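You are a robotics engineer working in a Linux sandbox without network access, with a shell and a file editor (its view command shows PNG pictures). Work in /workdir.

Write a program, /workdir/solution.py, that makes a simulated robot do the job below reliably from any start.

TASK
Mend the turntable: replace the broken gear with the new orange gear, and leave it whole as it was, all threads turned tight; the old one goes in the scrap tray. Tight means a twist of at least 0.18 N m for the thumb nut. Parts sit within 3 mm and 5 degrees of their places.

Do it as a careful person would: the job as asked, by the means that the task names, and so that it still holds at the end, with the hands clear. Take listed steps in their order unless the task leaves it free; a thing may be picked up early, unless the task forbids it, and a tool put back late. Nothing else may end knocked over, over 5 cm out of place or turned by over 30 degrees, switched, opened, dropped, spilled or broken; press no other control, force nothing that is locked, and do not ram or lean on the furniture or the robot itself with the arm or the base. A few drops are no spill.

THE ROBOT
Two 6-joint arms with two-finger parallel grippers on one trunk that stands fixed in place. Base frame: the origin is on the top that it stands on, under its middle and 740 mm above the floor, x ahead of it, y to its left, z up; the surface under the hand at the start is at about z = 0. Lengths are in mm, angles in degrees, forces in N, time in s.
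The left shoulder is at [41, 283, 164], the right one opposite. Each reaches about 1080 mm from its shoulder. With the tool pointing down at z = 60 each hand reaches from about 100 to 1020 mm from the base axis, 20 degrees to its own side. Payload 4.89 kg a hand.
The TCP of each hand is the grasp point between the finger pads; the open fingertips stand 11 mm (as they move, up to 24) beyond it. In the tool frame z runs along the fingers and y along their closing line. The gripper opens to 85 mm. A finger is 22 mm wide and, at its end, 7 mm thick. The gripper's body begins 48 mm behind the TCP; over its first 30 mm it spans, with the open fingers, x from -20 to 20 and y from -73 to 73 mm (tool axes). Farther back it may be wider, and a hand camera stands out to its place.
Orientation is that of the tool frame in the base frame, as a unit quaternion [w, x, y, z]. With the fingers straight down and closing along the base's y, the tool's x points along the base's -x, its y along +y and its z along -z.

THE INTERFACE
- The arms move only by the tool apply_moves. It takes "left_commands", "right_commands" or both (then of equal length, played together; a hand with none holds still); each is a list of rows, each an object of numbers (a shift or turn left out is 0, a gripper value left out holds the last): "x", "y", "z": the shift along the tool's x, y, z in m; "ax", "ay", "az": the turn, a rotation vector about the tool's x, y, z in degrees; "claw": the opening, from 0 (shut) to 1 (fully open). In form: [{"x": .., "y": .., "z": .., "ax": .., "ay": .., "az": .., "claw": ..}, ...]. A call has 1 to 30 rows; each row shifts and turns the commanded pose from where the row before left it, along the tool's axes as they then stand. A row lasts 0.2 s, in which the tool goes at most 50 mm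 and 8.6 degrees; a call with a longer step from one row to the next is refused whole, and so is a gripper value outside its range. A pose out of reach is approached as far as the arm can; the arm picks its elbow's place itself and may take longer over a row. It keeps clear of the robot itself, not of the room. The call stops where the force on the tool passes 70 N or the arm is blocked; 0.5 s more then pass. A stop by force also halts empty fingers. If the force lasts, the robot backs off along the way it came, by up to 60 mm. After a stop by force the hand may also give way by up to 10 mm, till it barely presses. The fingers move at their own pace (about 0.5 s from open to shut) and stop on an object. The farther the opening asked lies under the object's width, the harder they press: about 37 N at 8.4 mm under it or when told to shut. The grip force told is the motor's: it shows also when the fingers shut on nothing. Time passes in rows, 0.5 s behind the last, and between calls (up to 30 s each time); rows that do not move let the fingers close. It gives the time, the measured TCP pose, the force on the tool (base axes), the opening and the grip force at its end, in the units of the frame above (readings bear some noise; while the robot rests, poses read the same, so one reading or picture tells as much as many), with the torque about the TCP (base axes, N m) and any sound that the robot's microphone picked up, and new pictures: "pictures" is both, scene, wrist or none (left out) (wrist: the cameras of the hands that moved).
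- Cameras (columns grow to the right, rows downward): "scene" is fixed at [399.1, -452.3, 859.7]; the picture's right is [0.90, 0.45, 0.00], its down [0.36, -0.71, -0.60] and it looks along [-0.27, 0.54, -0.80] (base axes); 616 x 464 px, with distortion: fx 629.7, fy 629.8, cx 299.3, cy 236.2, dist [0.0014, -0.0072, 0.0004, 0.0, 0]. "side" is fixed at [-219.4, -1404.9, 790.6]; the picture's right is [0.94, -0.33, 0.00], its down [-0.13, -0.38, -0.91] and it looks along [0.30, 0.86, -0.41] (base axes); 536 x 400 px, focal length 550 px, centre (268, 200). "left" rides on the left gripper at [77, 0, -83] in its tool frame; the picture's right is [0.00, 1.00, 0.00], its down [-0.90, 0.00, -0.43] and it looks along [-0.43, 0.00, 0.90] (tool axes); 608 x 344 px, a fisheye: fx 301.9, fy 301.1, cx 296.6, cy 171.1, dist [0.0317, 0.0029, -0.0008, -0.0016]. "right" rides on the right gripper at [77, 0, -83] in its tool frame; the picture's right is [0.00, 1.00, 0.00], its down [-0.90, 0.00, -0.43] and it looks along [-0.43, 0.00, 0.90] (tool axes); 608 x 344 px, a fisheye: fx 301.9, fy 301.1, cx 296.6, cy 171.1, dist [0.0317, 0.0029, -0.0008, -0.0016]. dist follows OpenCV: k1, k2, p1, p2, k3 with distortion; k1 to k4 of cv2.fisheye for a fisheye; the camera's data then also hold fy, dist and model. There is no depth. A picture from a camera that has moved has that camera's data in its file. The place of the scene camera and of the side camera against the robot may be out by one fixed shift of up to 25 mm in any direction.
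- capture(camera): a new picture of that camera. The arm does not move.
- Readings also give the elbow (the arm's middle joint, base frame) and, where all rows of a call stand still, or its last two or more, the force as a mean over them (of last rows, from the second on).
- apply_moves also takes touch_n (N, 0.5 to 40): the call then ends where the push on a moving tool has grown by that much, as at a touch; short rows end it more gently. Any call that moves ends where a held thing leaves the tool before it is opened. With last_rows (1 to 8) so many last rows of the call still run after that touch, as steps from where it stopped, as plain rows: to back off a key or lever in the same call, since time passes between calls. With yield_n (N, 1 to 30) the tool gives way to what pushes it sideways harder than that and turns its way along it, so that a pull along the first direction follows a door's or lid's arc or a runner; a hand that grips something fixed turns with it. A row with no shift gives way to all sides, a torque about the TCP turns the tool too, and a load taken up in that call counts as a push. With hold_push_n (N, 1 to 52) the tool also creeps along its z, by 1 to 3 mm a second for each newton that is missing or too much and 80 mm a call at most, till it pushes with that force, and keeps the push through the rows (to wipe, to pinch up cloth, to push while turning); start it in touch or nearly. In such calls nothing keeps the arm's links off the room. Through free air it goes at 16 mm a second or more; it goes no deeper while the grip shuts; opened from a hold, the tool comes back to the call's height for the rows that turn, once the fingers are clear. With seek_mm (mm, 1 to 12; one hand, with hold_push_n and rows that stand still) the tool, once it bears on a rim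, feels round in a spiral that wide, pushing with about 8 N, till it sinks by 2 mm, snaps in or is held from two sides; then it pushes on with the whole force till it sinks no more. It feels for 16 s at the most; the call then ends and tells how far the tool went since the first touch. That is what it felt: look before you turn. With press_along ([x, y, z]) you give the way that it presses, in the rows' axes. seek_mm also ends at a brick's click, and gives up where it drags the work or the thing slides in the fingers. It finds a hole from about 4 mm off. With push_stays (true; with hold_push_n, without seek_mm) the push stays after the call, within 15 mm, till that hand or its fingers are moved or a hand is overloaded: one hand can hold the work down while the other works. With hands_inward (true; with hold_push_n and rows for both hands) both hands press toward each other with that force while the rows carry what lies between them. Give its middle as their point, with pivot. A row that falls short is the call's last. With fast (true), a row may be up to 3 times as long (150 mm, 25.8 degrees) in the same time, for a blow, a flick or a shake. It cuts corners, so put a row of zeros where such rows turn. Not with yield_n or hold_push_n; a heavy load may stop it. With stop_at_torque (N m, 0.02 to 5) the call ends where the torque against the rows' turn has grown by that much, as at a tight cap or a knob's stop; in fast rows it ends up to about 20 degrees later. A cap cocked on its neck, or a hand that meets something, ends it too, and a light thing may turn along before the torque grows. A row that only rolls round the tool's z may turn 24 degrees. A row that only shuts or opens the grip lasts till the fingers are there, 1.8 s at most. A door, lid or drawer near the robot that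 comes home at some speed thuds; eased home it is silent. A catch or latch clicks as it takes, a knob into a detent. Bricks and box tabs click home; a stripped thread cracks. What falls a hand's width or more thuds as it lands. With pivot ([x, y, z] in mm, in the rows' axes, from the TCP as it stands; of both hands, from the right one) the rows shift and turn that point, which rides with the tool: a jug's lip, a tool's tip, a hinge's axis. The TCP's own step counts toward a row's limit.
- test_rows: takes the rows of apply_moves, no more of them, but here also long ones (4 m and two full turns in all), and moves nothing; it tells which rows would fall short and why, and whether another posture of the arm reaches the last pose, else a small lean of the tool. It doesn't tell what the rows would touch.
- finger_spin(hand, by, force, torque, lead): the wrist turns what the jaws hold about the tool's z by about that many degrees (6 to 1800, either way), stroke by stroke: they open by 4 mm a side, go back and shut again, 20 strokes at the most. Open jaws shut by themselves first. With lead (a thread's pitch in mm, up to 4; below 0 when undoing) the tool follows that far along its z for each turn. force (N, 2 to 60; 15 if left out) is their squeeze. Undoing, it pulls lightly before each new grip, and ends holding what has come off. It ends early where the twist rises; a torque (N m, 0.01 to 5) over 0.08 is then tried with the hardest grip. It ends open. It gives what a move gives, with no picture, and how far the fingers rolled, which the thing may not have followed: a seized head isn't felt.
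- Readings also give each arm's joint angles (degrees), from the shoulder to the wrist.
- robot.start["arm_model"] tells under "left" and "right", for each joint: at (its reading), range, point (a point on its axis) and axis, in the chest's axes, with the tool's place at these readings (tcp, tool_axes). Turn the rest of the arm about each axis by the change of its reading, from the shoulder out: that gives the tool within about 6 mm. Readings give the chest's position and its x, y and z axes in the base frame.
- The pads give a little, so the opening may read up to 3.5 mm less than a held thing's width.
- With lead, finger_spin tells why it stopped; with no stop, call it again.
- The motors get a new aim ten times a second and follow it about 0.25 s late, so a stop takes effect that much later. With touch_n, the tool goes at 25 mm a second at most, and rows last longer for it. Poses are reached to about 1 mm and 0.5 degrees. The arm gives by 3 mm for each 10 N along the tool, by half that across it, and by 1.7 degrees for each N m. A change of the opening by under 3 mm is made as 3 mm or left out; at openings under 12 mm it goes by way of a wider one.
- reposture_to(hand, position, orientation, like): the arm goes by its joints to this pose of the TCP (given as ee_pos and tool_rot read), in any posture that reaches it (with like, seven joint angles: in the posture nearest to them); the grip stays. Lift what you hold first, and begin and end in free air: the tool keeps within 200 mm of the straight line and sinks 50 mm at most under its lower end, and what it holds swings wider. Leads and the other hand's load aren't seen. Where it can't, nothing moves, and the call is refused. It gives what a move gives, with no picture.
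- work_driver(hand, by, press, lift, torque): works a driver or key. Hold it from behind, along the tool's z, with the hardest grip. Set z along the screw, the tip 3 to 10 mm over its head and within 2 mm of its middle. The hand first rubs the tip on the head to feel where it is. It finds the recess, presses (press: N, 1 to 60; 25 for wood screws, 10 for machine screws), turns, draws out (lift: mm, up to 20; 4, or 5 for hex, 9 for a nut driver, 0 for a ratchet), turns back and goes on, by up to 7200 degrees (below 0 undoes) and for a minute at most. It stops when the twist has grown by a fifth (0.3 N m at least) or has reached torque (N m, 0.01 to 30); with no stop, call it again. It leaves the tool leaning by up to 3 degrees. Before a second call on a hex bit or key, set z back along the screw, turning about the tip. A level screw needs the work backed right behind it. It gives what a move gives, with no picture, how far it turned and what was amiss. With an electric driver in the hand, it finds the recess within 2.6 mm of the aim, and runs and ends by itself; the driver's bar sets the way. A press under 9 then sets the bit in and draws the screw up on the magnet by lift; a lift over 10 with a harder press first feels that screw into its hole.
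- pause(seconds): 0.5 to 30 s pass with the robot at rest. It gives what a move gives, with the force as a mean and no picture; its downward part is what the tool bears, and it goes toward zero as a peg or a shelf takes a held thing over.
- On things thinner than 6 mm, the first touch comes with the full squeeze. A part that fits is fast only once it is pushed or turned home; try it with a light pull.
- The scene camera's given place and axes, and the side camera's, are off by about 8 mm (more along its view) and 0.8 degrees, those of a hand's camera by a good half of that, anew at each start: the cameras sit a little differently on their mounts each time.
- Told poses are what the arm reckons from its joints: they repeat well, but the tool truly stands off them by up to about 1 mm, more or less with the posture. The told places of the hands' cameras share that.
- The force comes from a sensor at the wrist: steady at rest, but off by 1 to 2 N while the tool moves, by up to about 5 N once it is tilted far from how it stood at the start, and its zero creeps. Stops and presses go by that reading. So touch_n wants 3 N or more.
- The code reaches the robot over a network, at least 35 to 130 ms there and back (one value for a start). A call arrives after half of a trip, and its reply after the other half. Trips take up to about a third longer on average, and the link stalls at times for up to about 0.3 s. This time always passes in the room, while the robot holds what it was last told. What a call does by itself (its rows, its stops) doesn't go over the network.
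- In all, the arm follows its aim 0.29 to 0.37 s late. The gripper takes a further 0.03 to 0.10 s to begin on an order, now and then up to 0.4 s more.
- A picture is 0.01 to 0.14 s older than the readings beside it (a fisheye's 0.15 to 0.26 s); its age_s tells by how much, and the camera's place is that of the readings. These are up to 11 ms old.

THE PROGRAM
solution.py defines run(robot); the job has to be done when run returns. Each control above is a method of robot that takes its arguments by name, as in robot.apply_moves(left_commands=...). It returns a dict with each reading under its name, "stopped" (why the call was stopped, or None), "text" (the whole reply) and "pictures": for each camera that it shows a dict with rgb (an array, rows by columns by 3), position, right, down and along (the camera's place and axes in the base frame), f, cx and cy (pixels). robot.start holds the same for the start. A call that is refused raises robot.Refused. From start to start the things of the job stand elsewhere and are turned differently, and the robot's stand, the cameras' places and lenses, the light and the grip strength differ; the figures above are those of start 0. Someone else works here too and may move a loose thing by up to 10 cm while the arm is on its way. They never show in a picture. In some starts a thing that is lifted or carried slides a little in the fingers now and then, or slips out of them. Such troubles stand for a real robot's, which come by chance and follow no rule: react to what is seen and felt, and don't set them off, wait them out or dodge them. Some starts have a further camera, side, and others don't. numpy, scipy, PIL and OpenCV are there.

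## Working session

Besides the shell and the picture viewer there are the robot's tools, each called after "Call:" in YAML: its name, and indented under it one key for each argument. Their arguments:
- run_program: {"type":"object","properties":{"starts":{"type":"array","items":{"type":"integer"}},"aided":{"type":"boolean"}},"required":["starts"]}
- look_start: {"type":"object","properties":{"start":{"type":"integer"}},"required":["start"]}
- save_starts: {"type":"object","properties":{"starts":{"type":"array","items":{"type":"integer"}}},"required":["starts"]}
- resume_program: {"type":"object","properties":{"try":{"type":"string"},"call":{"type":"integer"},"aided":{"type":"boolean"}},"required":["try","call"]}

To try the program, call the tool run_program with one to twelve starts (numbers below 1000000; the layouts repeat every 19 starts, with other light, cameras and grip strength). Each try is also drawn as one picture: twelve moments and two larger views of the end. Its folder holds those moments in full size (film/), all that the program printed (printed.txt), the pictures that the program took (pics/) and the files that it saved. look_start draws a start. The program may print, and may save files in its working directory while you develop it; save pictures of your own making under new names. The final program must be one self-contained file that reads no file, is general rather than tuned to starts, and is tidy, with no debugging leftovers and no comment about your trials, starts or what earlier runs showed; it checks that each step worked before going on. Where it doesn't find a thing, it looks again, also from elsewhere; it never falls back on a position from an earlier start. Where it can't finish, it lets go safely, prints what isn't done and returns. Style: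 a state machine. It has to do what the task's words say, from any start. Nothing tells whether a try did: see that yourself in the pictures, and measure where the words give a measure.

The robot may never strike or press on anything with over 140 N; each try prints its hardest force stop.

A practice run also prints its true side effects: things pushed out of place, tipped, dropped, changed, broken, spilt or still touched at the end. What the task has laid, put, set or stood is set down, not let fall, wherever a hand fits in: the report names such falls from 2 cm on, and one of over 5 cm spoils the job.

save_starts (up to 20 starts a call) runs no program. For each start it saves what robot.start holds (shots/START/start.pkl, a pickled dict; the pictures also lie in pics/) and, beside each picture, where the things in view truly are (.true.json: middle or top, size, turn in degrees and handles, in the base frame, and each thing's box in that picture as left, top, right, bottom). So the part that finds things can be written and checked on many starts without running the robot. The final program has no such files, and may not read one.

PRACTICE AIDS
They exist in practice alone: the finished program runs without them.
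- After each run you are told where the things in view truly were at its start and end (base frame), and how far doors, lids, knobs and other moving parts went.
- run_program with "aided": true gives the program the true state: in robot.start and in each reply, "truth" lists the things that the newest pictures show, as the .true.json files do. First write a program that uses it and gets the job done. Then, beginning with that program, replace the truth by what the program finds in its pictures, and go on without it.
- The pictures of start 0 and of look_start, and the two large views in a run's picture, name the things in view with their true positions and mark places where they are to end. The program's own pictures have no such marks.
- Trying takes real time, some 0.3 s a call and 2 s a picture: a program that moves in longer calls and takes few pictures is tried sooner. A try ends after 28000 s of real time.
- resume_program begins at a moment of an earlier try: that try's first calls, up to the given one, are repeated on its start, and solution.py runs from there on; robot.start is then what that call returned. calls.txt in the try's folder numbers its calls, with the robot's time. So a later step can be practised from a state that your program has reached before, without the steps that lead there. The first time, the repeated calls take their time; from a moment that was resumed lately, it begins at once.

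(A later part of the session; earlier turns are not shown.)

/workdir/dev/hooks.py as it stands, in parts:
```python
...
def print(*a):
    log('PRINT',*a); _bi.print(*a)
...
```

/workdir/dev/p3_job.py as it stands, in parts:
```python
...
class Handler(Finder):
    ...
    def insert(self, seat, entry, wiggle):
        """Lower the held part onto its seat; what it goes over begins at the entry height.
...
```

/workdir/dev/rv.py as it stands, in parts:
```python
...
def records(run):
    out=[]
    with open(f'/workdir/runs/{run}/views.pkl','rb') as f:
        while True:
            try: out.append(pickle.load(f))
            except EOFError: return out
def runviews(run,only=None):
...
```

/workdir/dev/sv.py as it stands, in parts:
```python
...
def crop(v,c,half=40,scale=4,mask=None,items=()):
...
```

```bash
cd /workdir/runs; ls | tail -30; grep -n "INJECT\|STRAY\|PRINT\|STATE\|stray_grip\|lies_well" 014_start24/log.txt | cut -c1-220 | tail -40
```

```text
012_start25
012_start26
012_start27
012_start28
012_start29
012_start30
013_start19
013_start20
013_start21
013_start22
013_start23
013_start24
013_start25
013_start26
013_start27
013_start28
013_start29
013_start30
014_start19
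014_start20
014_start21
014_start22
014_start23
014_start24
014_start25
014_start26
014_start27
014_start28
014_start29
014_start30
5:STATE find the turntable call 4 t 9.1 housing None cpu 0
15:STATE map the table call 18 t 35.0 housing P(220.3,-0.0,0.0 y90.0 t0.0) cpu 1
26:STATE take off the platter call 26 t 56.0 housing P(220.3,-0.0,0.0 y90.0 t0.0) cpu 3
55:STATE take off the near nut call 47 t 95.3 housing P(220.3,0.2,0.0 y90.0 t0.0) cpu 5
124:STATE take off the far nut call 98 t 210.9 housing P(220.4,0.2,0.0 y90.0 t0.0) cpu 6
193:STATE take off the bridge call 149 t 325.1 housing P(220.2,-0.5,0.0 y90.1 t0.0) cpu 8
221:STATE scrap the broken gear call 171 t 367.9 housing P(219.9,-0.4,0.0 y90.2 t0.0) cpu 10
237:INJECT broken gear (206.42,-57.79,149.23)
241:PRINT scrap the broken gear: the broken gear slipped from the fingers
255:STRAY broken gear calls 186 194 est (142.47,-115.06,218.15) tilt 141 true [([137.0, 135.0, 13.0], 0)] cpu 17
256:  lies_well broken gear => False
257:  stray_grip right broken gear => G[(140.19,-115.63,238.01) 13.98 (6.04,-24.26,0.00) 44.99]
262:PRINT scrap the broken gear: the fingers missed the broken gear
282:STRAY broken gear calls 198 213 FAILED (142.47,-115.06,218.15) tilt 141 true [([137.0, 135.0, 13.0], 0)] cpu 26
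283:PRINT scrap the broken gear: the right hand did not get to [ 59.  76. 200.]
285:STRAY broken gear calls 213 214 FAILED (142.47,-115.06,218.15) tilt 141 true [([137.0, 135.0, 13.0], 0)] cpu 26
286:PRINT scrap the broken gear: the right hand did not get to [142. -54. 200.]
288:STRAY broken gear calls 214 215 FAILED (142.47,-115.06,218.15) tilt 141 true [([137.0, 135.0, 13.0], 0)] cpu 26
289:PRINT scrap the broken gear: the right hand did not get to [142. -54. 200.]
291:STRAY broken gear calls 215 216 FAILED (142.47,-115.06,218.15) tilt 141 true [([137.0, 135.0, 13.0], 0)] cpu 26
292:PRINT scrap the broken gear: the right hand did not get to [142. -54. 200.]
294:STRAY broken gear calls 216 217 FAILED (142.47,-115.06,218.15) tilt 141 true [([137.0, 135.0, 13.0], 0)] cpu 26
295:PRINT scrap the broken gear: the right hand did not get to [142. -54. 200.]
297:STRAY broken gear calls 217 218 FAILED (142.47,-115.06,218.15) tilt 141 true [([137.0, 135.0, 13.0], 0)] cpu 27
298:PRINT scrap the broken gear: the right hand did not get to [142. -54. 200.]
299:PRINT not done: scrap the broken gear, fit the new gear, fit the bridge, fit the far nut, fit the near nut, fit the platter
```

```bash
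cd /workdir/runs; grep -n "INJECT\|STRAY\|PRINT\|STATE\|stray_grip\|lies_well" 014_start25/log.txt | cut -c1-220 | tail -40
```

```text
127:STRAY near nut calls 96 104 est (249.22,9.18,8.60) tilt 2 true [([249.0, 9.0, 8.0], 0)] cpu 7
128:  lies_well near nut => False
129:  stray_grip right near nut => G[(241.26,8.59,29.28) 4.44 (1.55,-19.94,-0.00) 26.00]
156:STRAY near nut calls 118 127 est (192.03,43.75,8.37) tilt 1 true [([192.0, 44.0, 8.0], 0)] cpu 10
157:  lies_well near nut => True
158:STATE take off the near nut call 127 t 256.6 housing P(320.1,49.9,0.0 y90.1 t0.0) cpu 10
160:STATE take off the far nut call 127 t 256.6 housing P(320.1,49.9,0.0 y90.1 t0.0) cpu 10
229:STATE take off the bridge call 178 t 363.9 housing P(319.8,49.4,0.0 y89.9 t0.0) cpu 11
244:INJECT bridge (287.62,6.08,157.03)
248:PRINT take off the bridge: the bridge slipped from the fingers
259:STRAY bridge calls 196 204 est (225.22,23.74,4.83) tilt 0 true [([225.0, 24.0, 5.0], 0)] cpu 15
260:  lies_well bridge => False
261:  stray_grip right bridge => None
273:STRAY bridge calls 208 216 est (182.23,21.07,5.16) tilt 1 true [([182.0, 21.0, 5.0], 0)] cpu 18
274:  lies_well bridge => True
275:STATE take off the bridge call 216 t 441.1 housing P(319.4,49.6,0.0 y90.0 t0.0) cpu 18
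277:STATE scrap the broken gear call 216 t 441.1 housing P(319.4,49.6,0.0 y90.0 t0.0) cpu 18
306:STATE fit the new gear call 236 t 481.0 housing P(319.6,49.7,0.0 y89.9 t0.0) cpu 19
326:INJECT new gear (368.03,69.21,167.34)
330:PRINT fit the new gear: the new gear slipped from the fingers
343:STRAY new gear calls 253 269 est (393.17,81.99,14.09) tilt 0 true [([393.0, 82.0, 13.0], 0)] cpu 24
344:  lies_well new gear => True
345:STATE fit the new gear call 269 t 543.3 housing P(319.5,49.5,0.0 y90.0 t0.0) cpu 24
395:STATE fit the bridge call 299 t 615.1 housing P(319.6,49.3,0.0 y90.0 t0.0) cpu 26
411:PRINT fit the bridge: the fingers met something beside the bridge
415:STATE fit the bridge call 313 t 642.9 housing P(319.7,49.2,0.0 y90.0 t0.0) cpu 28
430:PRINT fit the bridge: the fingers met something beside the bridge
434:STATE fit the bridge call 326 t 670.5 housing P(319.8,49.2,0.0 y90.0 t0.0) cpu 29
450:PRINT fit the bridge: the fingers met something beside the bridge
454:STATE fit the bridge call 340 t 699.7 housing P(319.4,49.1,0.0 y90.0 t0.0) cpu 30
470:PRINT fit the bridge: the fingers met something beside the bridge
474:STATE fit the bridge call 354 t 729.0 housing P(319.5,49.3,0.0 y90.0 t0.0) cpu 31
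489:PRINT fit the bridge: the fingers met something beside the bridge
493:STATE fit the bridge call 367 t 756.8 housing P(319.8,49.3,0.0 y90.0 t0.0) cpu 33
508:PRINT fit the bridge: the fingers met something beside the bridge
512:STATE fit the bridge call 380 t 784.5 housing P(319.6,49.2,0.0 y90.0 t0.0) cpu 34
527:PRINT fit the bridge: the fingers met something beside the bridge
531:STATE fit the bridge call 393 t 812.3 housing P(319.9,49.3,0.0 y90.0 t0.0) cpu 35
546:PRINT fit the bridge: the fingers met something beside the bridge
547:PRINT not done: fit the bridge, fit the far nut, fit the near nut, fit the platter
```

```bash
cd /workdir/runs; sed -n 237,290p 014_start24/log.txt | cut -c1-240; echo ------; sed -n 259,276p 014_start25/log.txt | cut -c1-300; sed -n 395,415p 014_start25/log.txt | cut -c1-400
```

```text
INJECT broken gear (206.42,-57.79,149.23)
  #184 400.6 r n4 192.7 -107.4 149.2 y-269.8 f 0.2 0.8 0.3 mz 0.0 w 30.7 g0   
  #185 401.6 r n1 192.5 -107.7 174.2 y-269.8 f 0.5 0.2 0.1 mz -0.01 w 30.7 g0   
  #186 402.8 r n1 192.6 -107.7 174.3 y-269.8 f 0.5 0.1 0.0 mz -0.02 w 0.0 g32   
PRINT scrap the broken gear: the broken gear slipped from the fingers
  #187 406.9 r n15 252.9 -109.0 199.6 y-181.1 f -0.1 0.1 0.3 mz 0.0 w 85.3 g0   
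  #189 411.1 r n15 192.0 -167.5 199.1 y89.0 f 0.7 0.6 0.1 mz 0.01 w 85.3 g0   
  #191 415.2 r n15 133.3 -106.6 200.7 y-1.1 f 0.6 0.1 0.2 mz 0.01 w 85.3 g0   
  #193 419.5 r n15 194.0 -47.4 200.2 y-91.0 f 0.3 0.1 0.4 mz -0.01 w 85.3 g0   
  find_bores [V188 V190 V192 V194] grey => [(137.43,135.32,27.56) (219.76,-58.14,62.12) (205.74,-51.47,35.21) (218.19,-56.40,75.50) (199.90,24.32,55.81) (207.62,-52.18,56.12) (224.84,-29.24,56.51) (209.85,-17.99,25.71)]
  fit_at_bore [V188 V190 V192 V194] broken gear (219.76,-58.14,62.12) => [P(219.1,-69.0,38.5 y-1.0 t23.8) 0.35]
  fit_at_bore [V188 V190 V192 V194] broken gear (205.74,-51.47,35.21) => [P(213.3,-47.8,10.5 y0.7 t17.4) 0.20]
  fit_at_bore [V188 V190 V192 V194] broken gear (218.19,-56.40,75.50) => [P(219.2,-54.8,48.5 y-3.6 t1.9) 0.28]
  fit_at_bore [V188 V190 V192 V194] broken gear (199.90,24.32,55.81) => [P(214.6,29.8,35.0 y-2.3 t36.2) 0.33]
  fit_at_bore [V188 V190 V192 V194] broken gear (207.62,-52.18,56.12) => [P(205.7,-62.8,32.0 y-5.6 t27.7) 0.30]
  fit_at_bore [V188 V190 V192 V194] broken gear (224.84,-29.24,56.51) => [P(224.7,-30.7,56.9 y2.1 t148.6) 0.29]
  carve [S188 S190 S192 S194] broken gear (192.64,-107.51,142.10) fn => [(351.67,-83.22,92.18) (357.71,36.39,112.04) (96.92,32.98,127.88) (86.83,-6.71,122.52)]
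  fit_silhouettes [S188 S190 S192 S194] broken gear (351.67,-83.22,92.18) => [P(150.3,-113.1,228.3 y-63.2 t141.4) 0.61]
STRAY broken gear calls 186 194 est (142.47,-115.06,218.15) tilt 141 true [([137.0, 135.0, 13.0], 0)] cpu 17
  lies_well broken gear => False
  stray_grip right broken gear => G[(140.19,-115.63,238.01) 13.98 (6.04,-24.26,0.00) 44.99]
  #195 429.1 r n19 123.0 -120.8 275.8 y14.2 f -0.1 1.7 -1.2 mz -0.06 w 63.2 g0   
  #196 430.7 r n4 123.7 -120.1 274.4 y14.2 f 0.1 1.6 -1.4 mz -0.04 w 63.2 g0   
  #197 433.2 r n1 140.5 -115.3 237.1 y14.2 f -0.3 1.7 -0.9 mz -0.05 w 63.2 g0 {'touch_n': 6}  
  #198 435.0 r n3 140.6 -115.3 237.0 y14.2 f -0.2 1.7 -1.0 mz -0.06 w 0.0 g28   
PRINT scrap the broken gear: the fingers missed the broken gear
  #199 440.3 r n21 142.4 -54.2 200.3 y-85.5 f 0.6 0.6 0.6 mz 0.01 w 85.3 g0   
  #201 444.5 r n15 87.4 -118.5 200.0 y4.5 f 0.5 0.3 0.2 mz 0.0 w 85.3 g0   
  #203 448.7 r n15 142.1 -54.2 199.8 y-265.5 f 0.5 0.6 0.2 mz -0.01 w 85.3 g0   
  #205 452.9 r n15 206.1 -108.9 199.8 y-175.4 f 0.3 0.8 0.0 mz -0.02 w 85.3 g0   
  find_bores [V200 V202 V204 V206] grey => [(137.31,135.65,26.50) (169.64,85.79,82.01) (241.69,-42.59,31.01) (232.25,-35.67,55.09) (225.21,-28.56,57.03) (227.97,-32.53,66.00) (220.61,-59.12,63.71) (233.46,-98.71,106.80)]
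  fit_at_bore [V200 V202 V204 V206] broken gear (241.69,-42.59,31.01) => [P(234.7,-46.1,6.9 y1.1 t18.0) 0.21]
  fit_at_bore [V200 V202 V204 V206] broken gear (232.25,-35.67,55.09) => [P(235.8,-40.7,31.6 y-3.6 t15.8) 0.28]
  fit_at_bore [V200 V202 V204 V206] broken gear (225.21,-28.56,57.03) => [P(235.8,-29.4,33.2 y-0.7 t27.8) 0.28]
  fit_at_bore [V200 V202 V204 V206] broken gear (227.97,-32.53,66.00) => [P(230.4,-30.0,41.3 y2.8 t10.9) 0.26]
  fit_at_bore [V200 V202 V204 V206] broken gear (220.61,-59.12,63.71) => [P(222.1,-70.3,38.7 y-11.7 t29.4) 0.34]
  fit_at_bore [V200 V202 V204 V206] broken gear (233.46,-98.71,106.80) => [P(239.0,-89.3,80.2 y-8.9 t22.2) 0.24]
  carve [S200 S202 S204 S206] broken gear (146.71,-114.01,223.62) fn => [(307.43,-13.19,120.21) (73.06,-50.38,107.84) (79.85,26.01,127.44) (-21.35,-103.79,131.93)]
  fit_silhouettes [S200 S202 S204 S206] broken gear (307.43,-13.19,120.21) => [None 0.00]
  fit_silhouettes [S200 S202 S204 S206] broken gear (73.06,-50.38,107.84) => [P(149.4,-72.2,165.3 y21.7 t75.9) 0.43]
  fit_silhouettes [S200 S202 S204 S206] broken gear (79.85,26.01,127.44) => [P(86.1,17.0,116.0 y99.2 t58.1) 0.71]
  #207 462.9 r n10 139.0 46.4 200.4 y-155.9 f 0.3 0.4 0.4 mz -0.03 w 85.3 g0   
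  #209 467.1 r n15 109.4 -33.1 200.4 y-245.5 f 0.7 0.6 0.3 mz -0.02 w 85.3 g0   
  #211 471.2 r n15 29.0 -2.8 200.6 y24.4 f 0.1 0.8 0.3 mz -0.01 w 85.3 g0   
  #213 472.6 r n15 29.4 -1.7 200.4 y23.4 f 0.6 0.4 0.0 mz -0.01 w 85.3 g0   
STRAY broken gear calls 198 213 FAILED (142.47,-115.06,218.15) tilt 141 true [([137.0, 135.0, 13.0], 0)] cpu 26
PRINT scrap the broken gear: the right hand did not get to [ 59.  76. 200.]
  #214 473.9 r n17 30.7 -2.1 200.4 y22.4 f 0.5 0.0 0.2 mz -0.04 w 85.3 g0   
STRAY broken gear calls 213 214 FAILED (142.47,-115.06,218.15) tilt 141 true [([137.0, 135.0, 13.0], 0)] cpu 26
PRINT scrap the broken gear: the right hand did not get to [142. -54. 200.]
  #215 475.1 r n17 30.7 -2.1 200.3 y22.4 f 0.6 0.3 0.4 mz -0.03 w 85.3 g0   
STRAY broken gear calls 214 215 FAILED (142.47,-115.06,218.15) tilt 141 true [([137.0, 135.0, 13.0], 0)] cpu 26
PRINT scrap the broken gear: the right hand did not get to [142. -54. 200.]
  #216 476.3 r n17 30.7 -2.1 200.4 y22.4 f 0.4 0.2 0.3 mz -0.02 w 85.3 g0   
------
STRAY bridge calls 196 204 est (225.22,23.74,4.83) tilt 0 true [([225.0, 24.0, 5.0], 0)] cpu 15
  lies_well bridge => False
  stray_grip right bridge => None
  #205 417.4 r n12 216.4 23.1 103.6 y-0.1 f -0.3 0.6 1.0 mz 0.0 w 0.0 g27   
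  #206 421.2 r n2 217.2 24.0 32.9 y-0.2 f 0.1 0.7 1.2 mz 0.02 w 0.0 g27 {'touch_n': 4}  STOP the force on the tool 
  #207 423.9 r n10 167.2 23.5 33.0 y0.2 f 2.2 0.5 5.9 mz 0.0 w 0.0 g28 {'hold_push_n': 5}  
  #208 425.2 r n3 166.3 23.0 159.8 y0.2 f 0.1 0.6 -0.1 mz -0.01 w 0.0 g27   
  #209 428.9 r n14 217.3 83.4 200.7 y-81.6 f -0.3 0.4 0.3 mz 0.01 w 85.3 g0   
  #211 433.1 r n15 165.6 15.7 200.6 y8.3 f -0.1 0.5 0.4 mz 0.0 w 85.3 g0   
  #213 437.1 r n15 233.5 -35.4 200.8 y-261.6 f -0.7 0.4 0.2 mz 0.01 w 85.3 g0   
  #215 441.1 r n15 285.1 32.9 201.1 y-171.6 f -0.1 0.3 0.1 mz 0.01 w 85.3 g0   
  carve [S210 S212 S214 S216] bridge (225.25,23.75,4.50) fn => [(183.10,20.35,14.99)]
  fit_silhouettes [S210 S212 S214 S216] bridge (183.10,20.35,14.99) => [P(182.8,20.4,3.0 y68.0 t10.4) 0.87]
  fit_face [V210 V212 V214 V216] bridge P(182.8,20.4,3.0 y68.0 t10.4) => P(182.2,21.1,0.7 y67.9 t1.0)
STRAY bridge calls 208 216 est (182.23,21.07,5.16) tilt 1 true [([182.0, 21.0, 5.0], 0)] cpu 18
  lies_well bridge => True
STATE take off the bridge call 216 t 441.1 housing P(319.4,49.6,0.0 y90.0 t0.0) cpu 18
  truth [('teal gear', [320.0, 90.0, 85.0], -90.0, 0), ('orange gear', [441.0, 109.0, 13.0], 62.0, 0), ('blue bridge', [182.0, 21.0, 5.0], -112.0, 0), ('dotted platter', [312.0, 272.0, 13.0], -90.0, 0), ('thumb nut', [188.0, 116.0, 8.0], -90.0, 0), ('thumb nut', [162.0, 51.0, 8.0], 0.0, 0), ('broken
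STATE fit the bridge call 299 t 615.1 housing P(319.6,49.3,0.0 y90.0 t0.0) cpu 26
  truth [('teal gear', [320.0, 90.0, 85.0], -89.0, 0), ('orange gear', [320.0, 43.0, 63.0], -14.0, 0), ('blue bridge', [182.0, 21.0, 5.0], -112.0, 0), ('dotted platter', [312.0, 272.0, 13.0], -90.0, 0), ('thumb nut', [188.0, 116.0, 8.0], -90.0, 0), ('thumb nut', [162.0, 51.0, 8.0], 0.0, 0), ('broken gear', [379.0, -151.0, 17.0], -90.0, 0), ('turntable housing', [320.0, 49.0, 49.0], -90.0, 0), ('sc
  #300 616.9 r n4 359.5 49.5 172.2 y-0.5 f -0.1 0.5 0.2 mz 0.02 w 84.7 g0   
  #302 623.2 r n26 279.5 49.5 172.9 y-180.2 f 0.0 0.7 0.2 mz 0.01 w 84.7 g0   
  fit_outline [V301 V303] arr P(319.6,49.3,0.0 y90.0 t0.0) arr (0.00,0.00,1.00) => [P(319.7,49.2,0.0 y90.0 t0.0) 0.93]
  #304 630.1 r n29 218.8 5.7 159.7 y-22.3 f 0.1 0.6 0.0 mz 0.01 w 84.7 g0   
  spot_part V305 bridge (182.16,21.11) 200 => [P(182.4,20.8,0.0 y67.8 t0.0)]
  fit_outline [V305] arr P(182.4,20.8,0.0 y67.8 t0.0) arr (0.00,0.00,1.00) => [P(182.4,21.0,0.0 y68.0 t0.0) 0.76]
  fit_outline [V305] arr P(182.4,20.8,0.0 y-112.2 t0.0) arr (0.00,0.00,1.00) => [P(182.4,21.0,0.0 y-112.0 t0.0) 0.65]
  fit_outline [V305] arr P(182.2,21.1,0.0 y67.9 t0.0) arr (0.00,0.00,1.00) => [P(182.4,21.0,0.0 y68.0 t0.0) 0.76]
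  fit_outline [V305] arr P(182.2,21.1,0.0 y-112.1 t0.0) arr (0.00,0.00,1.00) => [P(182.4,21.0,0.0 y-112.0 t0.0) 0.65]
  #306 633.7 r n12 182.1 21.7 71.6 y67.7 f 0.3 0.5 -0.2 mz 0.0 w 54.1 g0   
  #307 634.6 r n1 181.9 20.5 43.9 y67.7 f -0.4 0.5 -0.1 mz 0.04 w 54.1 g0   
  #308 636.1 r n4 182.5 21.2 44.3 y67.7 f -0.2 0.7 0.1 mz 0.02 w 54.1 g0   
  #309 637.6 r n4 182.5 21.2 44.2 y68.2 f -0.1 0.5 0.4 mz 0.02 w 54.1 g0   
  #310 639.0 r n1 182.5 21.4 36.1 y68.2 f 0.4 0.6 1.8 mz 0.03 w 54.1 g0 {'touch_n': 6}  STOP the force on the tool 
PRINT fit the bridge: the fingers met something beside the bridge
  #311 640.0 r n1 182.5 21.3 36.1 y68.2 f 0.0 0.4 0.6 mz 0.03 w 68.0 g0   
  #312 641.5 r n1 182.2 21.0 55.6 y68.2 f 0.2 0.6 0.4 mz -0.01 w 68.0 g0 {'touch_n': 10}  
  #313 642.9 r n3 182.7 21.5 160.5 y68.2 f 0.0 0.2 0.4 mz -0.01 w 68.0 g0   
STATE fit the bridge call 313 t 642.9 housing P(319.7,49.2,0.0 y90.0 t0.0) cpu 28
```

```bash
cd /workdir/dev; cat sv.py mkset.py s5.py mont.py; cat rv.py
```

```text
from rv import *
def strays(run):
    out=[]
    try:
        with open(f'/workdir/runs/{run}/strays.pkl','rb') as f:
            while True:
                try: out.append(pickle.load(f))
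                except EOFError: return out
    except FileNotFoundError: return out
def back(x): return Pose(x[1],x[2]) if isinstance(x,tuple) else x
class FakeRobot:
    start=pickle.load(open('/workdir/shots/0/start.pkl','rb'))
def job_for(info):
    j=Job(FakeRobot()); j.housing=back(info['housing']); j.tray=back(info['tray'])
    for p,s in zip(j.parts,info['parts']): p.pose=back(s)
    j.table.mat,j.table.paper=info['table']
    return j,[p for p in j.parts if p.name==info['name']][0]
TRUE={'platter':'dotted platter','bridge':'blue bridge','near nut':'thumb nut','far nut':'thumb nut','broken gear':'broken gear','new gear':'orange gear'}
def crop(v,c,half=40,scale=4,mask=None,items=()):
    q=v.project(np.array(c,float)); x,y=int(q[0]),int(q[1])
    im=v.rgb[:,:,::-1].clip(0,255).astype(np.uint8)
    im=cv2.copyMakeBorder(im,400,400,400,400,0)[y+400-half:y+400+half,x+400-half:x+400+half]
    im=cv2.resize(im,None,fx=scale,fy=scale,interpolation=cv2.INTER_CUBIC)
    if mask is not None:
        m=cv2.copyMakeBorder(mask.astype(np.uint8),400,400,400,400,0)[y+400-half:y+400+half,x+400-half:x+400+half]
        m=cv2.resize(m,None,fx=scale,fy=scale,interpolation=cv2.INTER_NEAREST)
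        cv2.drawContours(im,cv2.findContours(m,cv2.RETR_LIST,cv2.CHAIN_APPROX_NONE)[0],-1,(255,0,255),1)
    for P in items:
        for q in v.project(P): cv2.circle(im,tuple(int(t) for t in (q-[x-half,y-half]+.5)*scale),1,(0,0,255),-1)
    return im
def load_views(d):
    vs=[]
    for f,p,R,o,m in d['views']:
        j=json.load(open(f[:-4]+'.json')); j['rgb']=cv2.imread(f)[:,:,::-1].copy(); vs.append(View(j,Pose(p,R),o,m))
    return vs
from sv import *
import sys
out=[]
for run in sorted(glob.glob('/workdir/runs/'+sys.argv[1]+'_*')):
    run=run.split('/')[-1]; S=strays(run)
    if not S: continue
    V=runviews(run); cnt={}
    for n0,n1,info in S:
      al=[v for n,v in V.items() if n0<n<=n1]
      for i in range(0,len(al)-3,4):
        vs=al[i:i+4]
        c=[t for v in vs if v.truth for t in tr(v,TRUE[info['name']])]
        if not c: continue
        mid=np.mean([v.tool.p for v in vs],0)
        t=min(c,key=lambda t:apart(t['centre'],mid))
        if apart(t['centre'],mid)>150: continue
        key=(info['name'],t['tilt'],tuple(np.round(np.array(t['centre'])/25)),apart(t['centre'],mid)>70)
        if key in cnt: continue
        cnt[key]=1
        out.append(dict(run=run,n0=vs[0].n,info=info,truth=t,near=mid,views=[(v.file,v.tool,v.opening,v.mount) for v in vs]))
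pickle.dump([{**d,'views':[(f,t.p,t.R,o,m) for f,t,o,m in d['views']]} for d in out],open(f'set_{sys.argv[1]}.pkl','wb')); print(len(out))
from sv import *
import sys
from multiprocessing import Pool
S=sum((pickle.load(open(f,'rb')) for f in sys.argv[1].split(',')),[])
def one(d):
    j,part=job_for(d['info']); vs=load_views(d); t=d['truth']; t0=time.time()
    pose=j.stray_pose(vs,part,d['near']); t1=time.time()
    head='%s %d %s %s t%d off%.0f'%(d['run'],d['n0'],part.name,np.array(t['centre']).astype(int),t['tilt'],apart(t['centre'],d['near']))
    if pose is None: return head+' NONE %.1fs'%(t1-t0)
    e=pose.at(UP*part.height/2)-t['centre']; tt=min(t['tilt'],180-t['tilt']) if part.name=='bridge' else t['tilt']
    if np.linalg.norm(e)>2.5 or abs(pose.tilt-tt)>7 or len(sys.argv)>2:
        return head+' err %s tilt %.0f %.1fs'%(e.round(),pose.tilt,t1-t0)
with Pool(2) as P: print(len(S),*filter(None,P.map(one,S)),sep='\n')
import sys,cv2,numpy as np,glob
def mont(files,out,cols=2,scale=1.5,crop=None):
    ims=[]
    for f in files:
        im=cv2.imread(f)
        if crop: im=im[crop[1]:crop[3],crop[0]:crop[2]]
        im=cv2.resize(im,None,fx=scale,fy=scale,interpolation=cv2.INTER_CUBIC)
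        cv2.putText(im,f.split('/')[-1][:-4],(4,14),0,0.5,(0,255,255),1)
        ims.append(im)
    h=max(i.shape[0] for i in ims);w=max(i.shape[1] for i in ims)
    ims=[cv2.copyMakeBorder(i,0,h-i.shape[0],0,w-i.shape[1],0) for i in ims]
    while len(ims)%cols: ims.append(np.zeros_like(ims[0]))
    cv2.imwrite(out,np.vstack([np.hstack(ims[i:i+cols]) for i in range(0,len(ims),cols)]))
if __name__=='__main__':
    import argparse
    p=argparse.ArgumentParser();p.add_argument('files',nargs='+');p.add_argument('-c',type=int,default=2);p.add_argument('-s',type=float,default=1.5);p.add_argument('-o',default='/workdir/pics/v.png');p.add_argument('--crop',type=int,nargs=4)
    a=p.parse_args();mont(a.files,a.o,a.c,a.s,a.crop)
import json,glob,sys,time,pickle,os,re
exec(open('/workdir/dev/p1_vision.py').read()+open('/workdir/dev/p2_arm.py').read()+open('/workdir/dev/p3_job.py').read())
from mont import mont
def records(run):
    out=[]
    with open(f'/workdir/runs/{run}/views.pkl','rb') as f:
        while True:
            try: out.append(pickle.load(f))
            except EOFError: return out
def runviews(run,only=None):
    recs=records(run); vs={}
    files=[(f,json.load(open(f))) for f in sorted(glob.glob(f'/workdir/runs/{run}/pics/*.json')) if ('right' in f or 'left' in f) and 'true' not in f]
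    k=0
    for r in recs:
        n,side,told,p,R,w,mount,held,truth=r[:9]
        while k<len(files) and not np.allclose(files[k][1]['position'],told,atol=0.06): k+=1
        if k==len(files): break
        f,d=files[k]; k+=1
        if only and n not in only: continue
        d=dict(d); d['rgb']=cv2.imread(f[:-5]+'.png')[:,:,::-1].copy()
        if mount is not None and np.linalg.norm(mount[:3])<40: mount=None
        v=View(d,Pose(p,R),w,mount); v.n,v.truth,v.held,v.file=n,truth,held,f[:-5]+'.png'
        vs[n]=v
    return vs
def overlay(v,items=(),scale=2):
    im=cv2.resize(v.rgb[:,:,::-1].clip(0,255).astype(np.uint8),None,fx=scale,fy=scale,interpolation=cv2.INTER_CUBIC)
    for outline,pose in items:
        P=pose.at(outline[:,:3])
        for q,s in zip(v.project(P),v.shows(P)): cv2.circle(im,tuple(int(x) for x in (q+.5)*scale),1,(0,0,255) if s else (255,0,255),-1)
    return im
def tr(v,name): return [t for t in v.truth if t['name']==name and 'centre' in t]
```

```bash
cd /workdir/runs; for s in 27 28; do grep -n "INJECT\|STRAY\|PRINT\|stray_grip\|lies_well" 014_start$s/log.txt | cut -c1-170 | tail -42 | head -26; echo; done
```

```text
310:  stray_grip right broken gear => G[(335.31,-81.08,38.27) 80.11 (24.63,-4.29,0.00) 44.79]
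338:STRAY broken gear calls 252 261 est (170.57,152.18,13.53) tilt 1 true [([170.0, 153.0, 13.0], 0)] cpu 32
339:  lies_well broken gear => True
385:  stray_grip left new gear => G[(539.43,299.19,39.19) 6.49 (0.00,0.00,-0.00) 22.00]
456:INJECT bridge (371.67,48.15,157.66)
460:PRINT fit the bridge: the bridge slipped from the fingers
475:STRAY bridge calls 343 359 est (392.78,48.00,5.01) tilt 2 true [([393.0, 48.0, 5.0], 0)] cpu 43
476:  lies_well bridge => False
477:  stray_grip right bridge => None
491:STRAY bridge calls 364 373 est (441.08,44.75,4.83) tilt 0 true [([441.0, 45.0, 5.0], 0)] cpu 46
492:  lies_well bridge => True
556:INJECT far nut (293.00,126.41,147.84)
560:PRINT fit the far nut: the far nut slipped from the fingers
568:STRAY far nut calls 413 421 est (286.67,116.12,61.31) tilt 94 true [([286.0, 117.0, 62.0], 90)] cpu 53
569:  lies_well far nut => False
570:  stray_grip right far nut => G[(278.66,116.51,77.82) 11.63 (5.04,-24.49,-0.00) 17.42]
575:PRINT fit the far nut: the fingers met something beside the far nut
586:STRAY far nut calls 428 436 est (286.76,116.53,61.51) tilt 92 true [([286.0, 117.0, 62.0], 90)] cpu 57
587:  lies_well far nut => False
588:  stray_grip right far nut => G[(278.74,116.67,78.10) 193.40 (5.80,-24.32,-0.00) 16.76]
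592:PRINT fit the far nut: the fingers met something beside the far nut
603:STRAY far nut calls 442 450 est (286.58,116.66,62.20) tilt 91 true [([286.0, 117.0, 62.0], 90)] cpu 60
604:  lies_well far nut => False
605:  stray_grip right far nut => G[(278.56,117.00,78.83) 12.03 (5.21,-24.45,-0.00) 16.42]
609:PRINT fit the far nut: the fingers met something beside the far nut
620:STRAY far nut calls 456 464 est (286.59,116.35,61.57) tilt 92 true [([286.0, 117.0, 62.0], 90)] cpu 64

197:  lies_well far nut => True
240:PRINT scrap the broken gear: the broken gear slipped from the fingers
251:STRAY broken gear calls 189 197 est (220.67,42.40,63.18) tilt 1 true [([220.0, 42.0, 63.0], 0)] cpu 13
252:  lies_well broken gear => False
253:  stray_grip right broken gear => G[(220.34,42.41,89.36) 75.04 (-0.04,-0.73,0.00) 22.00]
278:STRAY broken gear calls 209 217 est (347.67,-51.59,13.23) tilt 2 true [([348.0, -52.0, 13.0], 0)] cpu 16
279:  lies_well broken gear => True
370:INJECT bridge (214.65,101.15,157.30)
374:PRINT fit the bridge: the bridge slipped from the fingers
389:STRAY bridge calls 276 292 est (151.28,209.34,4.76) tilt 0 true [([151.0, 209.0, 5.0], 180)] cpu 26
390:  lies_well bridge => True
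561:INJECT near nut (294.06,15.01,87.09)
565:PRINT fit the near nut: the near nut slipped from the fingers
577:STRAY near nut calls 401 409 est (280.20,15.30,13.31) tilt 82 true [([280.0, 14.0, 12.0], 90)] cpu 36
578:  lies_well near nut => False
579:  stray_grip right near nut => G[(285.81,15.53,29.88) 2.29 (-1.00,24.98,-0.00) 25.98]
584:PRINT fit the near nut: the fingers met something beside the near nut
595:STRAY near nut calls 416 424 est (280.48,14.79,13.08) tilt 88 true [([280.0, 14.0, 12.0], 90)] cpu 40
596:  lies_well near nut => False
597:  stray_grip right near nut => G[(286.03,14.05,29.43) 172.40 (3.31,24.78,0.00) 25.96]
602:PRINT fit the near nut: the fingers met something beside the near nut
613:STRAY near nut calls 431 439 est (280.87,14.77,13.02) tilt 89 true [([280.0, 14.0, 12.0], 90)] cpu 43
614:  lies_well near nut => False
615:  stray_grip right near nut => G[(286.41,14.06,29.35) -7.31 (3.18,24.80,-0.00) 26.00]
620:PRINT fit the near nut: the fingers met something beside the near nut
631:STRAY near nut calls 446 454 est (280.71,14.61,13.05) tilt 89 true [([280.0, 14.0, 12.0], 90)] cpu 47
```

```bash
cd /workdir/runs; sed -n 568,592p 014_start27/log.txt | grep -v "fit_\|find_b\|carve" | cut -c1-200; grep STATE 014_start27/log.txt | tail -1;  sed -n 577,602p 014_start28/log.txt | grep -v "fit_\|find_b\|carve"| cut -c1-200; grep STATE 014_start28/log.txt | tail -1; cd ../dev; python3 - <<'EOF'
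from sv import *
ims=[]
for run,n0,c in (('014_start27',413,(286,117,62)),('014_start28',401,(280,14,12))):
    V=runviews(run,only=range(n0+1,n0+9))
    ims.append(np.hstack([crop(v,c,50,3) for v in list(V.values())[:4]]))
cv2.imwrite('/workdir/pics/v.png',np.vstack(ims))
EOF
```

```text
STRAY far nut calls 413 421 est (286.67,116.12,61.31) tilt 94 true [([286.0, 117.0, 62.0], 90)] cpu 53
  lies_well far nut => False
  stray_grip right far nut => G[(278.66,116.51,77.82) 11.63 (5.04,-24.49,-0.00) 17.42]
  #422 858.2 r n17 265.7 114.0 106.1 y11.3 f 0.1 0.9 -0.3 mz -0.04 w 36.0 g0   
  #423 859.7 r n4 265.6 114.1 106.7 y11.3 f -0.2 0.8 -0.4 mz -0.02 w 36.0 g0   
  #424 861.2 r n4 266.1 113.7 106.7 y11.8 f -0.4 0.6 -0.7 mz -0.01 w 36.0 g0   
  #425 863.4 r n1 278.3 116.3 80.6 y11.8 f -1.1 0.7 1.0 mz -0.03 w 36.0 g0 {'touch_n': 6}  STOP the force on the tool 
PRINT fit the far nut: the fingers met something beside the far nut
  #426 864.5 r n1 278.1 116.5 80.8 y11.8 f -1.2 1.8 0.5 mz -0.02 w 50.0 g0   
  #427 865.9 r n1 269.4 115.0 98.4 y11.8 f -0.3 0.5 -0.8 mz -0.02 w 50.0 g0 {'touch_n': 10}  
  #428 867.6 r n4 268.8 114.6 159.9 y11.8 f 0.2 0.5 -0.3 mz 0.02 w 50.0 g0   
  #429 871.5 r n15 276.7 177.4 199.6 y-81.1 f -0.1 -0.2 -0.2 mz 0.02 w 85.2 g0   
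  #431 875.5 r n15 226.7 108.9 199.4 y9.1 f 0.0 0.5 0.2 mz 0.03 w 85.2 g0   
  #433 879.5 r n15 295.5 59.3 199.5 y-261.2 f -0.7 0.1 0.1 mz 0.03 w 85.2 g0   
  #435 883.4 r n15 345.1 127.5 199.9 y-170.9 f -0.4 0.1 0.0 mz 0.03 w 85.2 g0   
STRAY far nut calls 428 436 est (286.76,116.53,61.51) tilt 92 true [([286.0, 117.0, 62.0], 90)] cpu 57
  lies_well far nut => False
  stray_grip right far nut => G[(278.74,116.67,78.10) 193.40 (5.80,-24.32,-0.00) 16.76]
  #437 888.6 r n8 266.6 113.5 106.0 y-166.4 f -0.3 0.5 0.2 mz 0.0 w 34.8 g0   
  #438 890.1 r n4 265.7 113.7 106.3 y-166.4 f -0.0 0.8 -0.5 mz -0.02 w 34.8 g0   
  #439 892.1 r n1 277.6 116.4 82.0 y-166.4 f -0.3 0.8 -0.2 mz -0.04 w 34.8 g0 {'touch_n': 6}  STOP the force on the tool 
PRINT fit the far nut: the fingers met something beside the far nut
STATE fit the far nut call 398 t 810.6 housing P(316.9,48.1,0.0 y89.0 t0.0) cpu 48
STRAY near nut calls 401 409 est (280.20,15.30,13.31) tilt 82 true [([280.0, 14.0, 12.0], 90)] cpu 36
  lies_well near nut => False
  stray_grip right near nut => G[(285.81,15.53,29.88) 2.29 (-1.00,24.98,-0.00) 25.98]
  #410 842.1 r n17 299.0 16.4 73.8 y2.5 f 0.3 -1.1 -1.4 mz -0.08 w 44.1 g0   
  #411 843.0 r n1 299.6 16.1 58.7 y2.4 f 0.5 -1.0 -0.7 mz -0.07 w 44.1 g0   
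  #412 844.6 r n4 299.7 16.1 59.3 y2.4 f 0.5 -1.0 -1.2 mz -0.07 w 44.1 g0   
  #413 846.6 r n1 290.3 16.0 36.9 y2.4 f 1.3 -0.8 -1.4 mz -0.07 w 44.1 g0 {'touch_n': 6}  STOP the force on the tool 
PRINT fit the near nut: the fingers met something beside the near nut
  #414 847.7 r n1 289.7 15.5 37.9 y2.4 f 0.7 -0.6 -1.3 mz -0.06 w 58.1 g0   
  #415 849.3 r n1 297.3 15.9 55.5 y2.4 f 0.3 -1.3 -1.9 mz -0.1 w 58.1 g0 {'touch_n': 10}  
  #416 850.8 r n4 297.6 15.9 160.2 y2.2 f 0.0 -0.4 -1.0 mz -0.03 w 58.1 g0   
  #417 854.8 r n15 275.9 75.3 199.9 y-87.7 f -0.1 -0.7 -0.7 mz -0.02 w 84.6 g0   
  #419 858.9 r n15 218.8 12.8 199.7 y2.4 f 0.3 -0.4 -0.6 mz -0.03 w 84.6 g0   
  #421 862.9 r n15 280.7 -44.5 199.0 y-267.5 f -0.0 -0.3 -0.6 mz -0.01 w 84.6 g0   
  #423 866.9 r n15 337.8 17.4 200.8 y-177.6 f 0.2 -0.4 -0.7 mz -0.02 w 84.6 g0   
STRAY near nut calls 416 424 est (280.48,14.79,13.08) tilt 88 true [([280.0, 14.0, 12.0], 90)] cpu 40
  lies_well near nut => False
  stray_grip right near nut => G[(286.03,14.05,29.43) 172.40 (3.31,24.78,0.00) 25.96]
  #425 871.8 r n7 300.0 13.0 74.5 y-187.5 f 0.4 -0.8 -0.8 mz -0.05 w 44.5 g0   
  #426 872.7 r n1 299.1 12.3 58.3 y-187.5 f 0.8 -0.8 -0.8 mz -0.05 w 44.5 g0   
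  #427 874.3 r n4 299.6 11.8 57.9 y-187.6 f 0.5 -1.1 -1.0 mz -0.07 w 44.5 g0   
  #428 876.2 r n1 292.5 14.0 40.2 y-187.4 f 1.1 -1.1 -1.9 mz -0.07 w 44.5 g0 {'touch_n': 6}  STOP the force on the tool 
PRINT fit the near nut: the fingers met something beside the near nut
STATE fit the near nut call 383 t 789.8 housing P(220.6,49.5,0.0 y89.8 t0.0) cpu 31
```

View /workdir/pics/v.png

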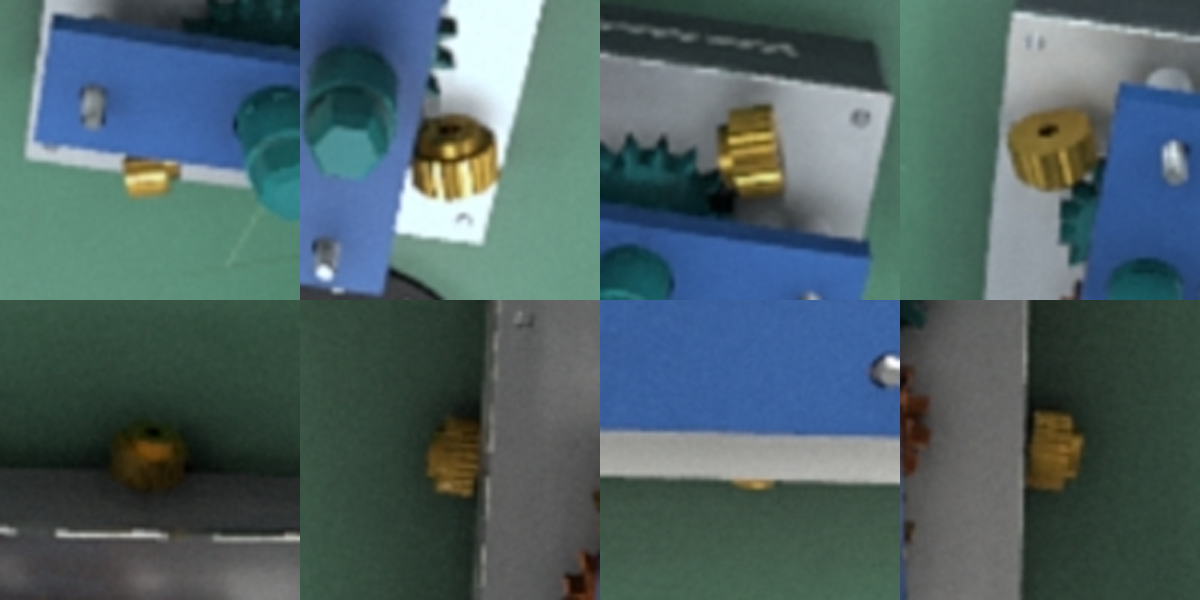

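```bash
cd /workdir/runs; grep -n "INJECT\|STRAY\|PRINT\|stray_grip\|lies_well\|parking" 014_start19/log.txt | cut -c1-170 ; ls 014_start19; python3 - <<'EOF'
import sys; sys.path.insert(0,'/workdir/dev')
from rv import *
last=None
for r in records('014_start19'):
    for t in r[8] or []:
        if t['name']=='leaflet' and 'centre' in t:
            k=(t['centre'],t['yaw'],t['tilt'])
            if k!=last: print(r[0],k,t.get('size')); last=k
EOF
```

```text
29:  parking_place right platter => P(312.0,-220.0,0.0 y90.0 t0.0)
57:  parking_place right near nut => P(348.0,-52.0,0.0 y90.1 t0.0)
128:  parking_place right far nut => P(336.0,140.0,0.0 y90.0 t0.0)
184:INJECT far nut (266.53,109.48,135.47)
188:PRINT take off the far nut: the far nut slipped from the fingers
200:STRAY far nut calls 148 156 est (256.61,95.58,62.18) tilt 98 true [([256.0, 96.0, 62.0], 90)] cpu 12
201:  lies_well far nut => False
202:  stray_grip right far nut => G[(266.17,96.19,78.20) 183.65 (-1.59,24.95,0.00) 25.96]
228:STRAY far nut calls 169 178 est (168.15,224.02,7.98) tilt 2 true [([168.0, 224.0, 8.0], 0)] cpu 15
229:  lies_well far nut => True
235:  parking_place right bridge => P(336.0,140.0,0.0 y90.2 t0.0)
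275:INJECT broken gear (178.13,-135.95,147.96)
279:PRINT scrap the broken gear: the broken gear slipped from the fingers
289:STRAY broken gear calls 217 225 est (189.77,-148.22,15.33) tilt 166 true [([189.0, -148.0, 15.0], 164)] cpu 20
290:  lies_well broken gear => False
291:  stray_grip right broken gear => G[(190.22,-146.62,37.91) 59.10 (0.00,0.00,-0.00) 45.64]
322:STRAY broken gear calls 238 247 est (215.70,241.61,16.37) tilt 113 true [([216.0, 242.0, 16.0], 117)] cpu 26
323:  lies_well broken gear => False
324:  stray_grip right broken gear => G[(215.42,241.50,33.56) 21.48 (9.15,-23.26,0.00) 44.78]
351:STRAY broken gear calls 261 270 est (224.47,246.74,13.56) tilt 1 true [([224.0, 247.0, 13.0], 0)] cpu 29
352:  lies_well broken gear => True
378:PRINT scrap the broken gear: the broken gear met something on its way down
calls.txt
film
film.png
log.txt
pics
printed.txt
solution.py
state_004.pkl
state_018.pkl
state_026.pkl
state_046.pkl
state_098.pkl
state_178.pkl
state_198.pkl
state_270.pkl
state_292.pkl
state_310.pkl
state_337.pkl
state_361.pkl
state_423.pkl
state_490.pkl
strays.pkl
views.pkl
6 ([525.0, -102.0, 133.0], -77.0, 0) [420.0, 193.0, 265.0]
245 ([534.0, -109.0, 133.0], -78.0, 0) [420.0, 193.0, 265.0]
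268 ([534.0, -109.0, 133.0], -79.0, 0) [420.0, 193.0, 265.0]
```

```bash
cd /workdir/runs; sed -n 291,312p 014_start19/log.txt | grep -v "inhand" | cut -c1-200; sed -n 352,392p 014_start19/log.txt | grep -v "inhand\|fit_outline" | cut -c1-200;  python3 - <<'EOF'
import sys; sys.path.insert(0,'/workdir/dev')
from rv import *
for r in records('014_start19'):
    if 200<r[0]<250: print(r[0],[(t['centre'],t['yaw']) for t in r[8] or [] if t['name']=='leaflet'], r[3])
EOF
```

```text
  stray_grip right broken gear => G[(190.22,-146.62,37.91) 59.10 (0.00,0.00,-0.00) 45.64]
  #226 471.7 r n20 190.5 -147.0 70.1 y58.8 f -0.6 0.1 0.2 mz 0.02 w 64.5 g0   
  #227 472.6 r n1 189.8 -146.2 67.2 y58.7 f -0.1 0.0 0.5 mz 0.03 w 64.5 g0   
  #228 474.1 r n4 189.9 -146.4 67.0 y59.2 f -0.3 -0.0 0.1 mz 0.02 w 64.5 g0   
  #229 475.9 r n1 189.6 -146.3 37.8 y59.2 f -0.3 0.3 0.3 mz 0.03 w 64.5 g0 {'touch_n': 6}  
  #230 477.4 r n3 189.6 -146.2 38.0 y59.2 f -0.5 0.2 0.5 mz 0.02 w 46.8 g42   
  #231 478.7 r n1 190.4 -146.7 53.8 y59.2 f -0.1 0.0 0.0 mz -0.01 w 46.8 g42 {'touch_n': 10}  
  #232 479.8 r n2 190.2 -146.8 59.6 y59.2 f -0.3 0.0 -0.3 mz 0.0 w 46.8 g43 {'touch_n': 10}  
  #233 481.8 r n1 190.1 -146.8 95.2 y59.2 f -0.6 -0.2 -0.7 mz 0.01 w 46.8 g42   
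  #234 487.4 r n25 241.5 252.7 64.6 y19.6 f 0.8 0.9 -1.6 mz 0.14 w 46.8 g43   
  #235 488.3 r n1 242.3 252.9 54.9 y19.6 f 0.9 0.6 -1.7 mz 0.1 w 46.8 g43   
  #236 490.4 r n1 242.4 253.1 26.6 y19.6 f 0.4 0.9 0.2 mz 0.13 w 46.8 g43 {'touch_n': 3.5}  STOP the force on the tool 
  #237 491.5 r n1 242.4 253.1 26.5 y19.6 f 0.5 0.6 -1.0 mz 0.13 w 60.5 g0   
  #238 492.4 r n1 242.1 252.9 62.6 y19.6 f 0.4 0.6 -1.4 mz 0.1 w 60.5 g0   
  #239 493.5 r n1 242.0 252.8 74.0 y19.6 f 0.8 0.9 -1.6 mz 0.13 w 60.5 g0   
  #240 499.2 r n25 208.7 303.7 200.1 y-70.2 f -0.4 0.2 -0.2 mz 0.0 w 85.2 g0   
  lies_well broken gear => True
STATE scrap the broken gear call 270 t 560.8 housing P(220.4,-0.8,0.0 y90.1 t0.0) cpu 29
  truth [('teal gear', [220.0, 39.0, 85.0], -90.0, 0), ('orange gear', [257.0, 164.0, 13.0], -169.0, 0), ('blue bridge', [336.0, 141.0, 5.0], -90.0, 0), ('dotted platter', [312.0, -220.0, 13.0], -90.0
  #271 568.5 r n30 202.4 -56.5 212.7 y-35.5 f 0.0 0.5 -0.2 mz 0.0 w 85.2 g0   
  #272 571.7 r n13 174.4 -164.0 219.3 y-113.8 f -0.4 0.2 0.2 mz 0.02 w 85.2 g0   
  spot_tray V273 (152.37,-212.78) 220 => [P(149.8,-216.4,0.0 y80.0 t0.0)]
  #274 578.0 r n25 242.9 281.7 162.4 y60.1 f -0.2 0.3 0.0 mz -0.01 w 85.2 g0   
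  spot_part V275 broken gear (224.44,246.50) 200 => [P(224.3,247.1,0.0 y135.0 t0.0)]
  #276 579.4 r n2 224.2 247.9 87.3 y75.2 f -0.7 0.2 0.7 mz 0.02 w 40.0 g0   
  #277 580.2 r n1 224.9 247.2 62.2 y75.1 f -0.3 -0.2 0.4 mz 0.03 w 40.0 g0   
  #278 581.7 r n4 224.4 248.0 62.0 y75.1 f -0.3 0.6 0.6 mz 0.04 w 40.0 g0   
  #279 583.2 r n4 224.4 248.0 61.7 y75.1 f -0.2 0.2 0.1 mz 0.04 w 40.0 g0   
  #280 584.6 r n4 224.3 248.0 62.5 y75.1 f -0.1 0.4 -0.2 mz 0.0 w 40.0 g0   
  #281 586.3 r n1 223.9 247.6 37.9 y75.1 f -0.6 0.5 0.2 mz 0.03 w 40.0 g0 {'touch_n': 6}  
  #282 587.7 r n3 223.9 247.6 38.0 y75.1 f -0.7 0.6 0.4 mz 0.03 w 22.0 g42   
  #283 588.8 r n2 224.2 247.2 69.9 y75.1 f -0.8 0.3 -0.3 mz 0.02 w 22.0 g43   
  #284 593.2 r n17 150.1 -214.9 69.7 y75.1 f -0.2 0.4 0.1 mz 0.02 w 22.0 g43   
  #285 594.1 r n1 150.7 -215.6 66.6 y75.1 f -0.3 0.2 -0.2 mz 0.01 w 22.0 g42   
  #286 595.2 r n1 150.7 -215.3 56.3 y75.1 f -0.5 -0.1 -0.1 mz 0.01 w 22.0 g43 {'touch_n': 3.5}  
PRINT scrap the broken gear: the broken gear met something on its way down
  #287 596.6 r n1 150.5 -215.4 73.1 y75.1 f -0.7 0.0 0.3 mz 0.01 w 22.0 g43   
  #288 600.1 r n14 143.2 164.5 69.5 y-246.2 f -0.5 0.3 0.6 mz 0.03 w 22.0 g43   
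  #289 600.9 r n1 144.3 164.6 63.2 y-246.3 f -0.4 0.0 0.3 mz 0.03 w 22.0 g42   
  #290 603.0 r n1 143.8 164.8 37.9 y-246.3 f -0.9 0.3 0.9 mz 0.01 w 22.0 g43 {'touch_n': 3.5}  STOP the force on the tool 
  #291 604.0 r n1 143.8 164.8 37.9 y-246.3 f -0.5 0.4 0.2 mz 0.01 w 35.6 g0   
  #292 604.9 r n1 143.8 163.8 74.0 y-246.3 f -0.1 0.0 -0.2 mz 0.0 w 35.6 g0   
STATE scrap the broken gear call 292 t 604.9 housing P(220.4,-0.8,0.0 y90.1 t0.0) cpu 31
  truth [('teal gear', [220.0, 39.0, 85.0], -90.0, 0), ('orange gear', [257.0, 164.0, 13.0], -169.0, 0), ('blue bridge', [336.0, 141.0, 5.0], -90.0, 0), ('dotted platter', [312.0, -220.0, 13.0], -90.0
  #293 611.9 r n30 174.5 -163.4 218.3 y-113.9 f -0.3 0.3 -0.4 mz 0.0 w 85.2 g0   
  #294 612.9 r n2 173.8 -163.9 220.4 y-113.8 f -0.4 0.5 0.2 mz -0.01 w 85.2 g0   
202 [([525.0, -102.0, 133.0], -77.0)] [259.8  -0.3 173.2]
204 [([525.0, -102.0, 133.0], -77.0)] [179.6  -0.5 173. ]
219 [([525.0, -102.0, 133.0], -77.0)] [ 222.7 -193.   199.7]
221 [([525.0, -102.0, 133.0], -77.0)] [ 188.7 -170.7  199.4]
223 [([525.0, -102.0, 133.0], -77.0)] [ 105.9 -143.8  199.8]
225 [([525.0, -102.0, 133.0], -77.0)] [ 170.1 -127.5  200.3]
241 [] [208.7 303.7 200.1]
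243 [] [172.5 227.9 199.4]
245 [([534.0, -109.0, 133.0], -78.0)] [249.5 191.6 199.5]
247 [] [284.8 268.5 199.2]
```

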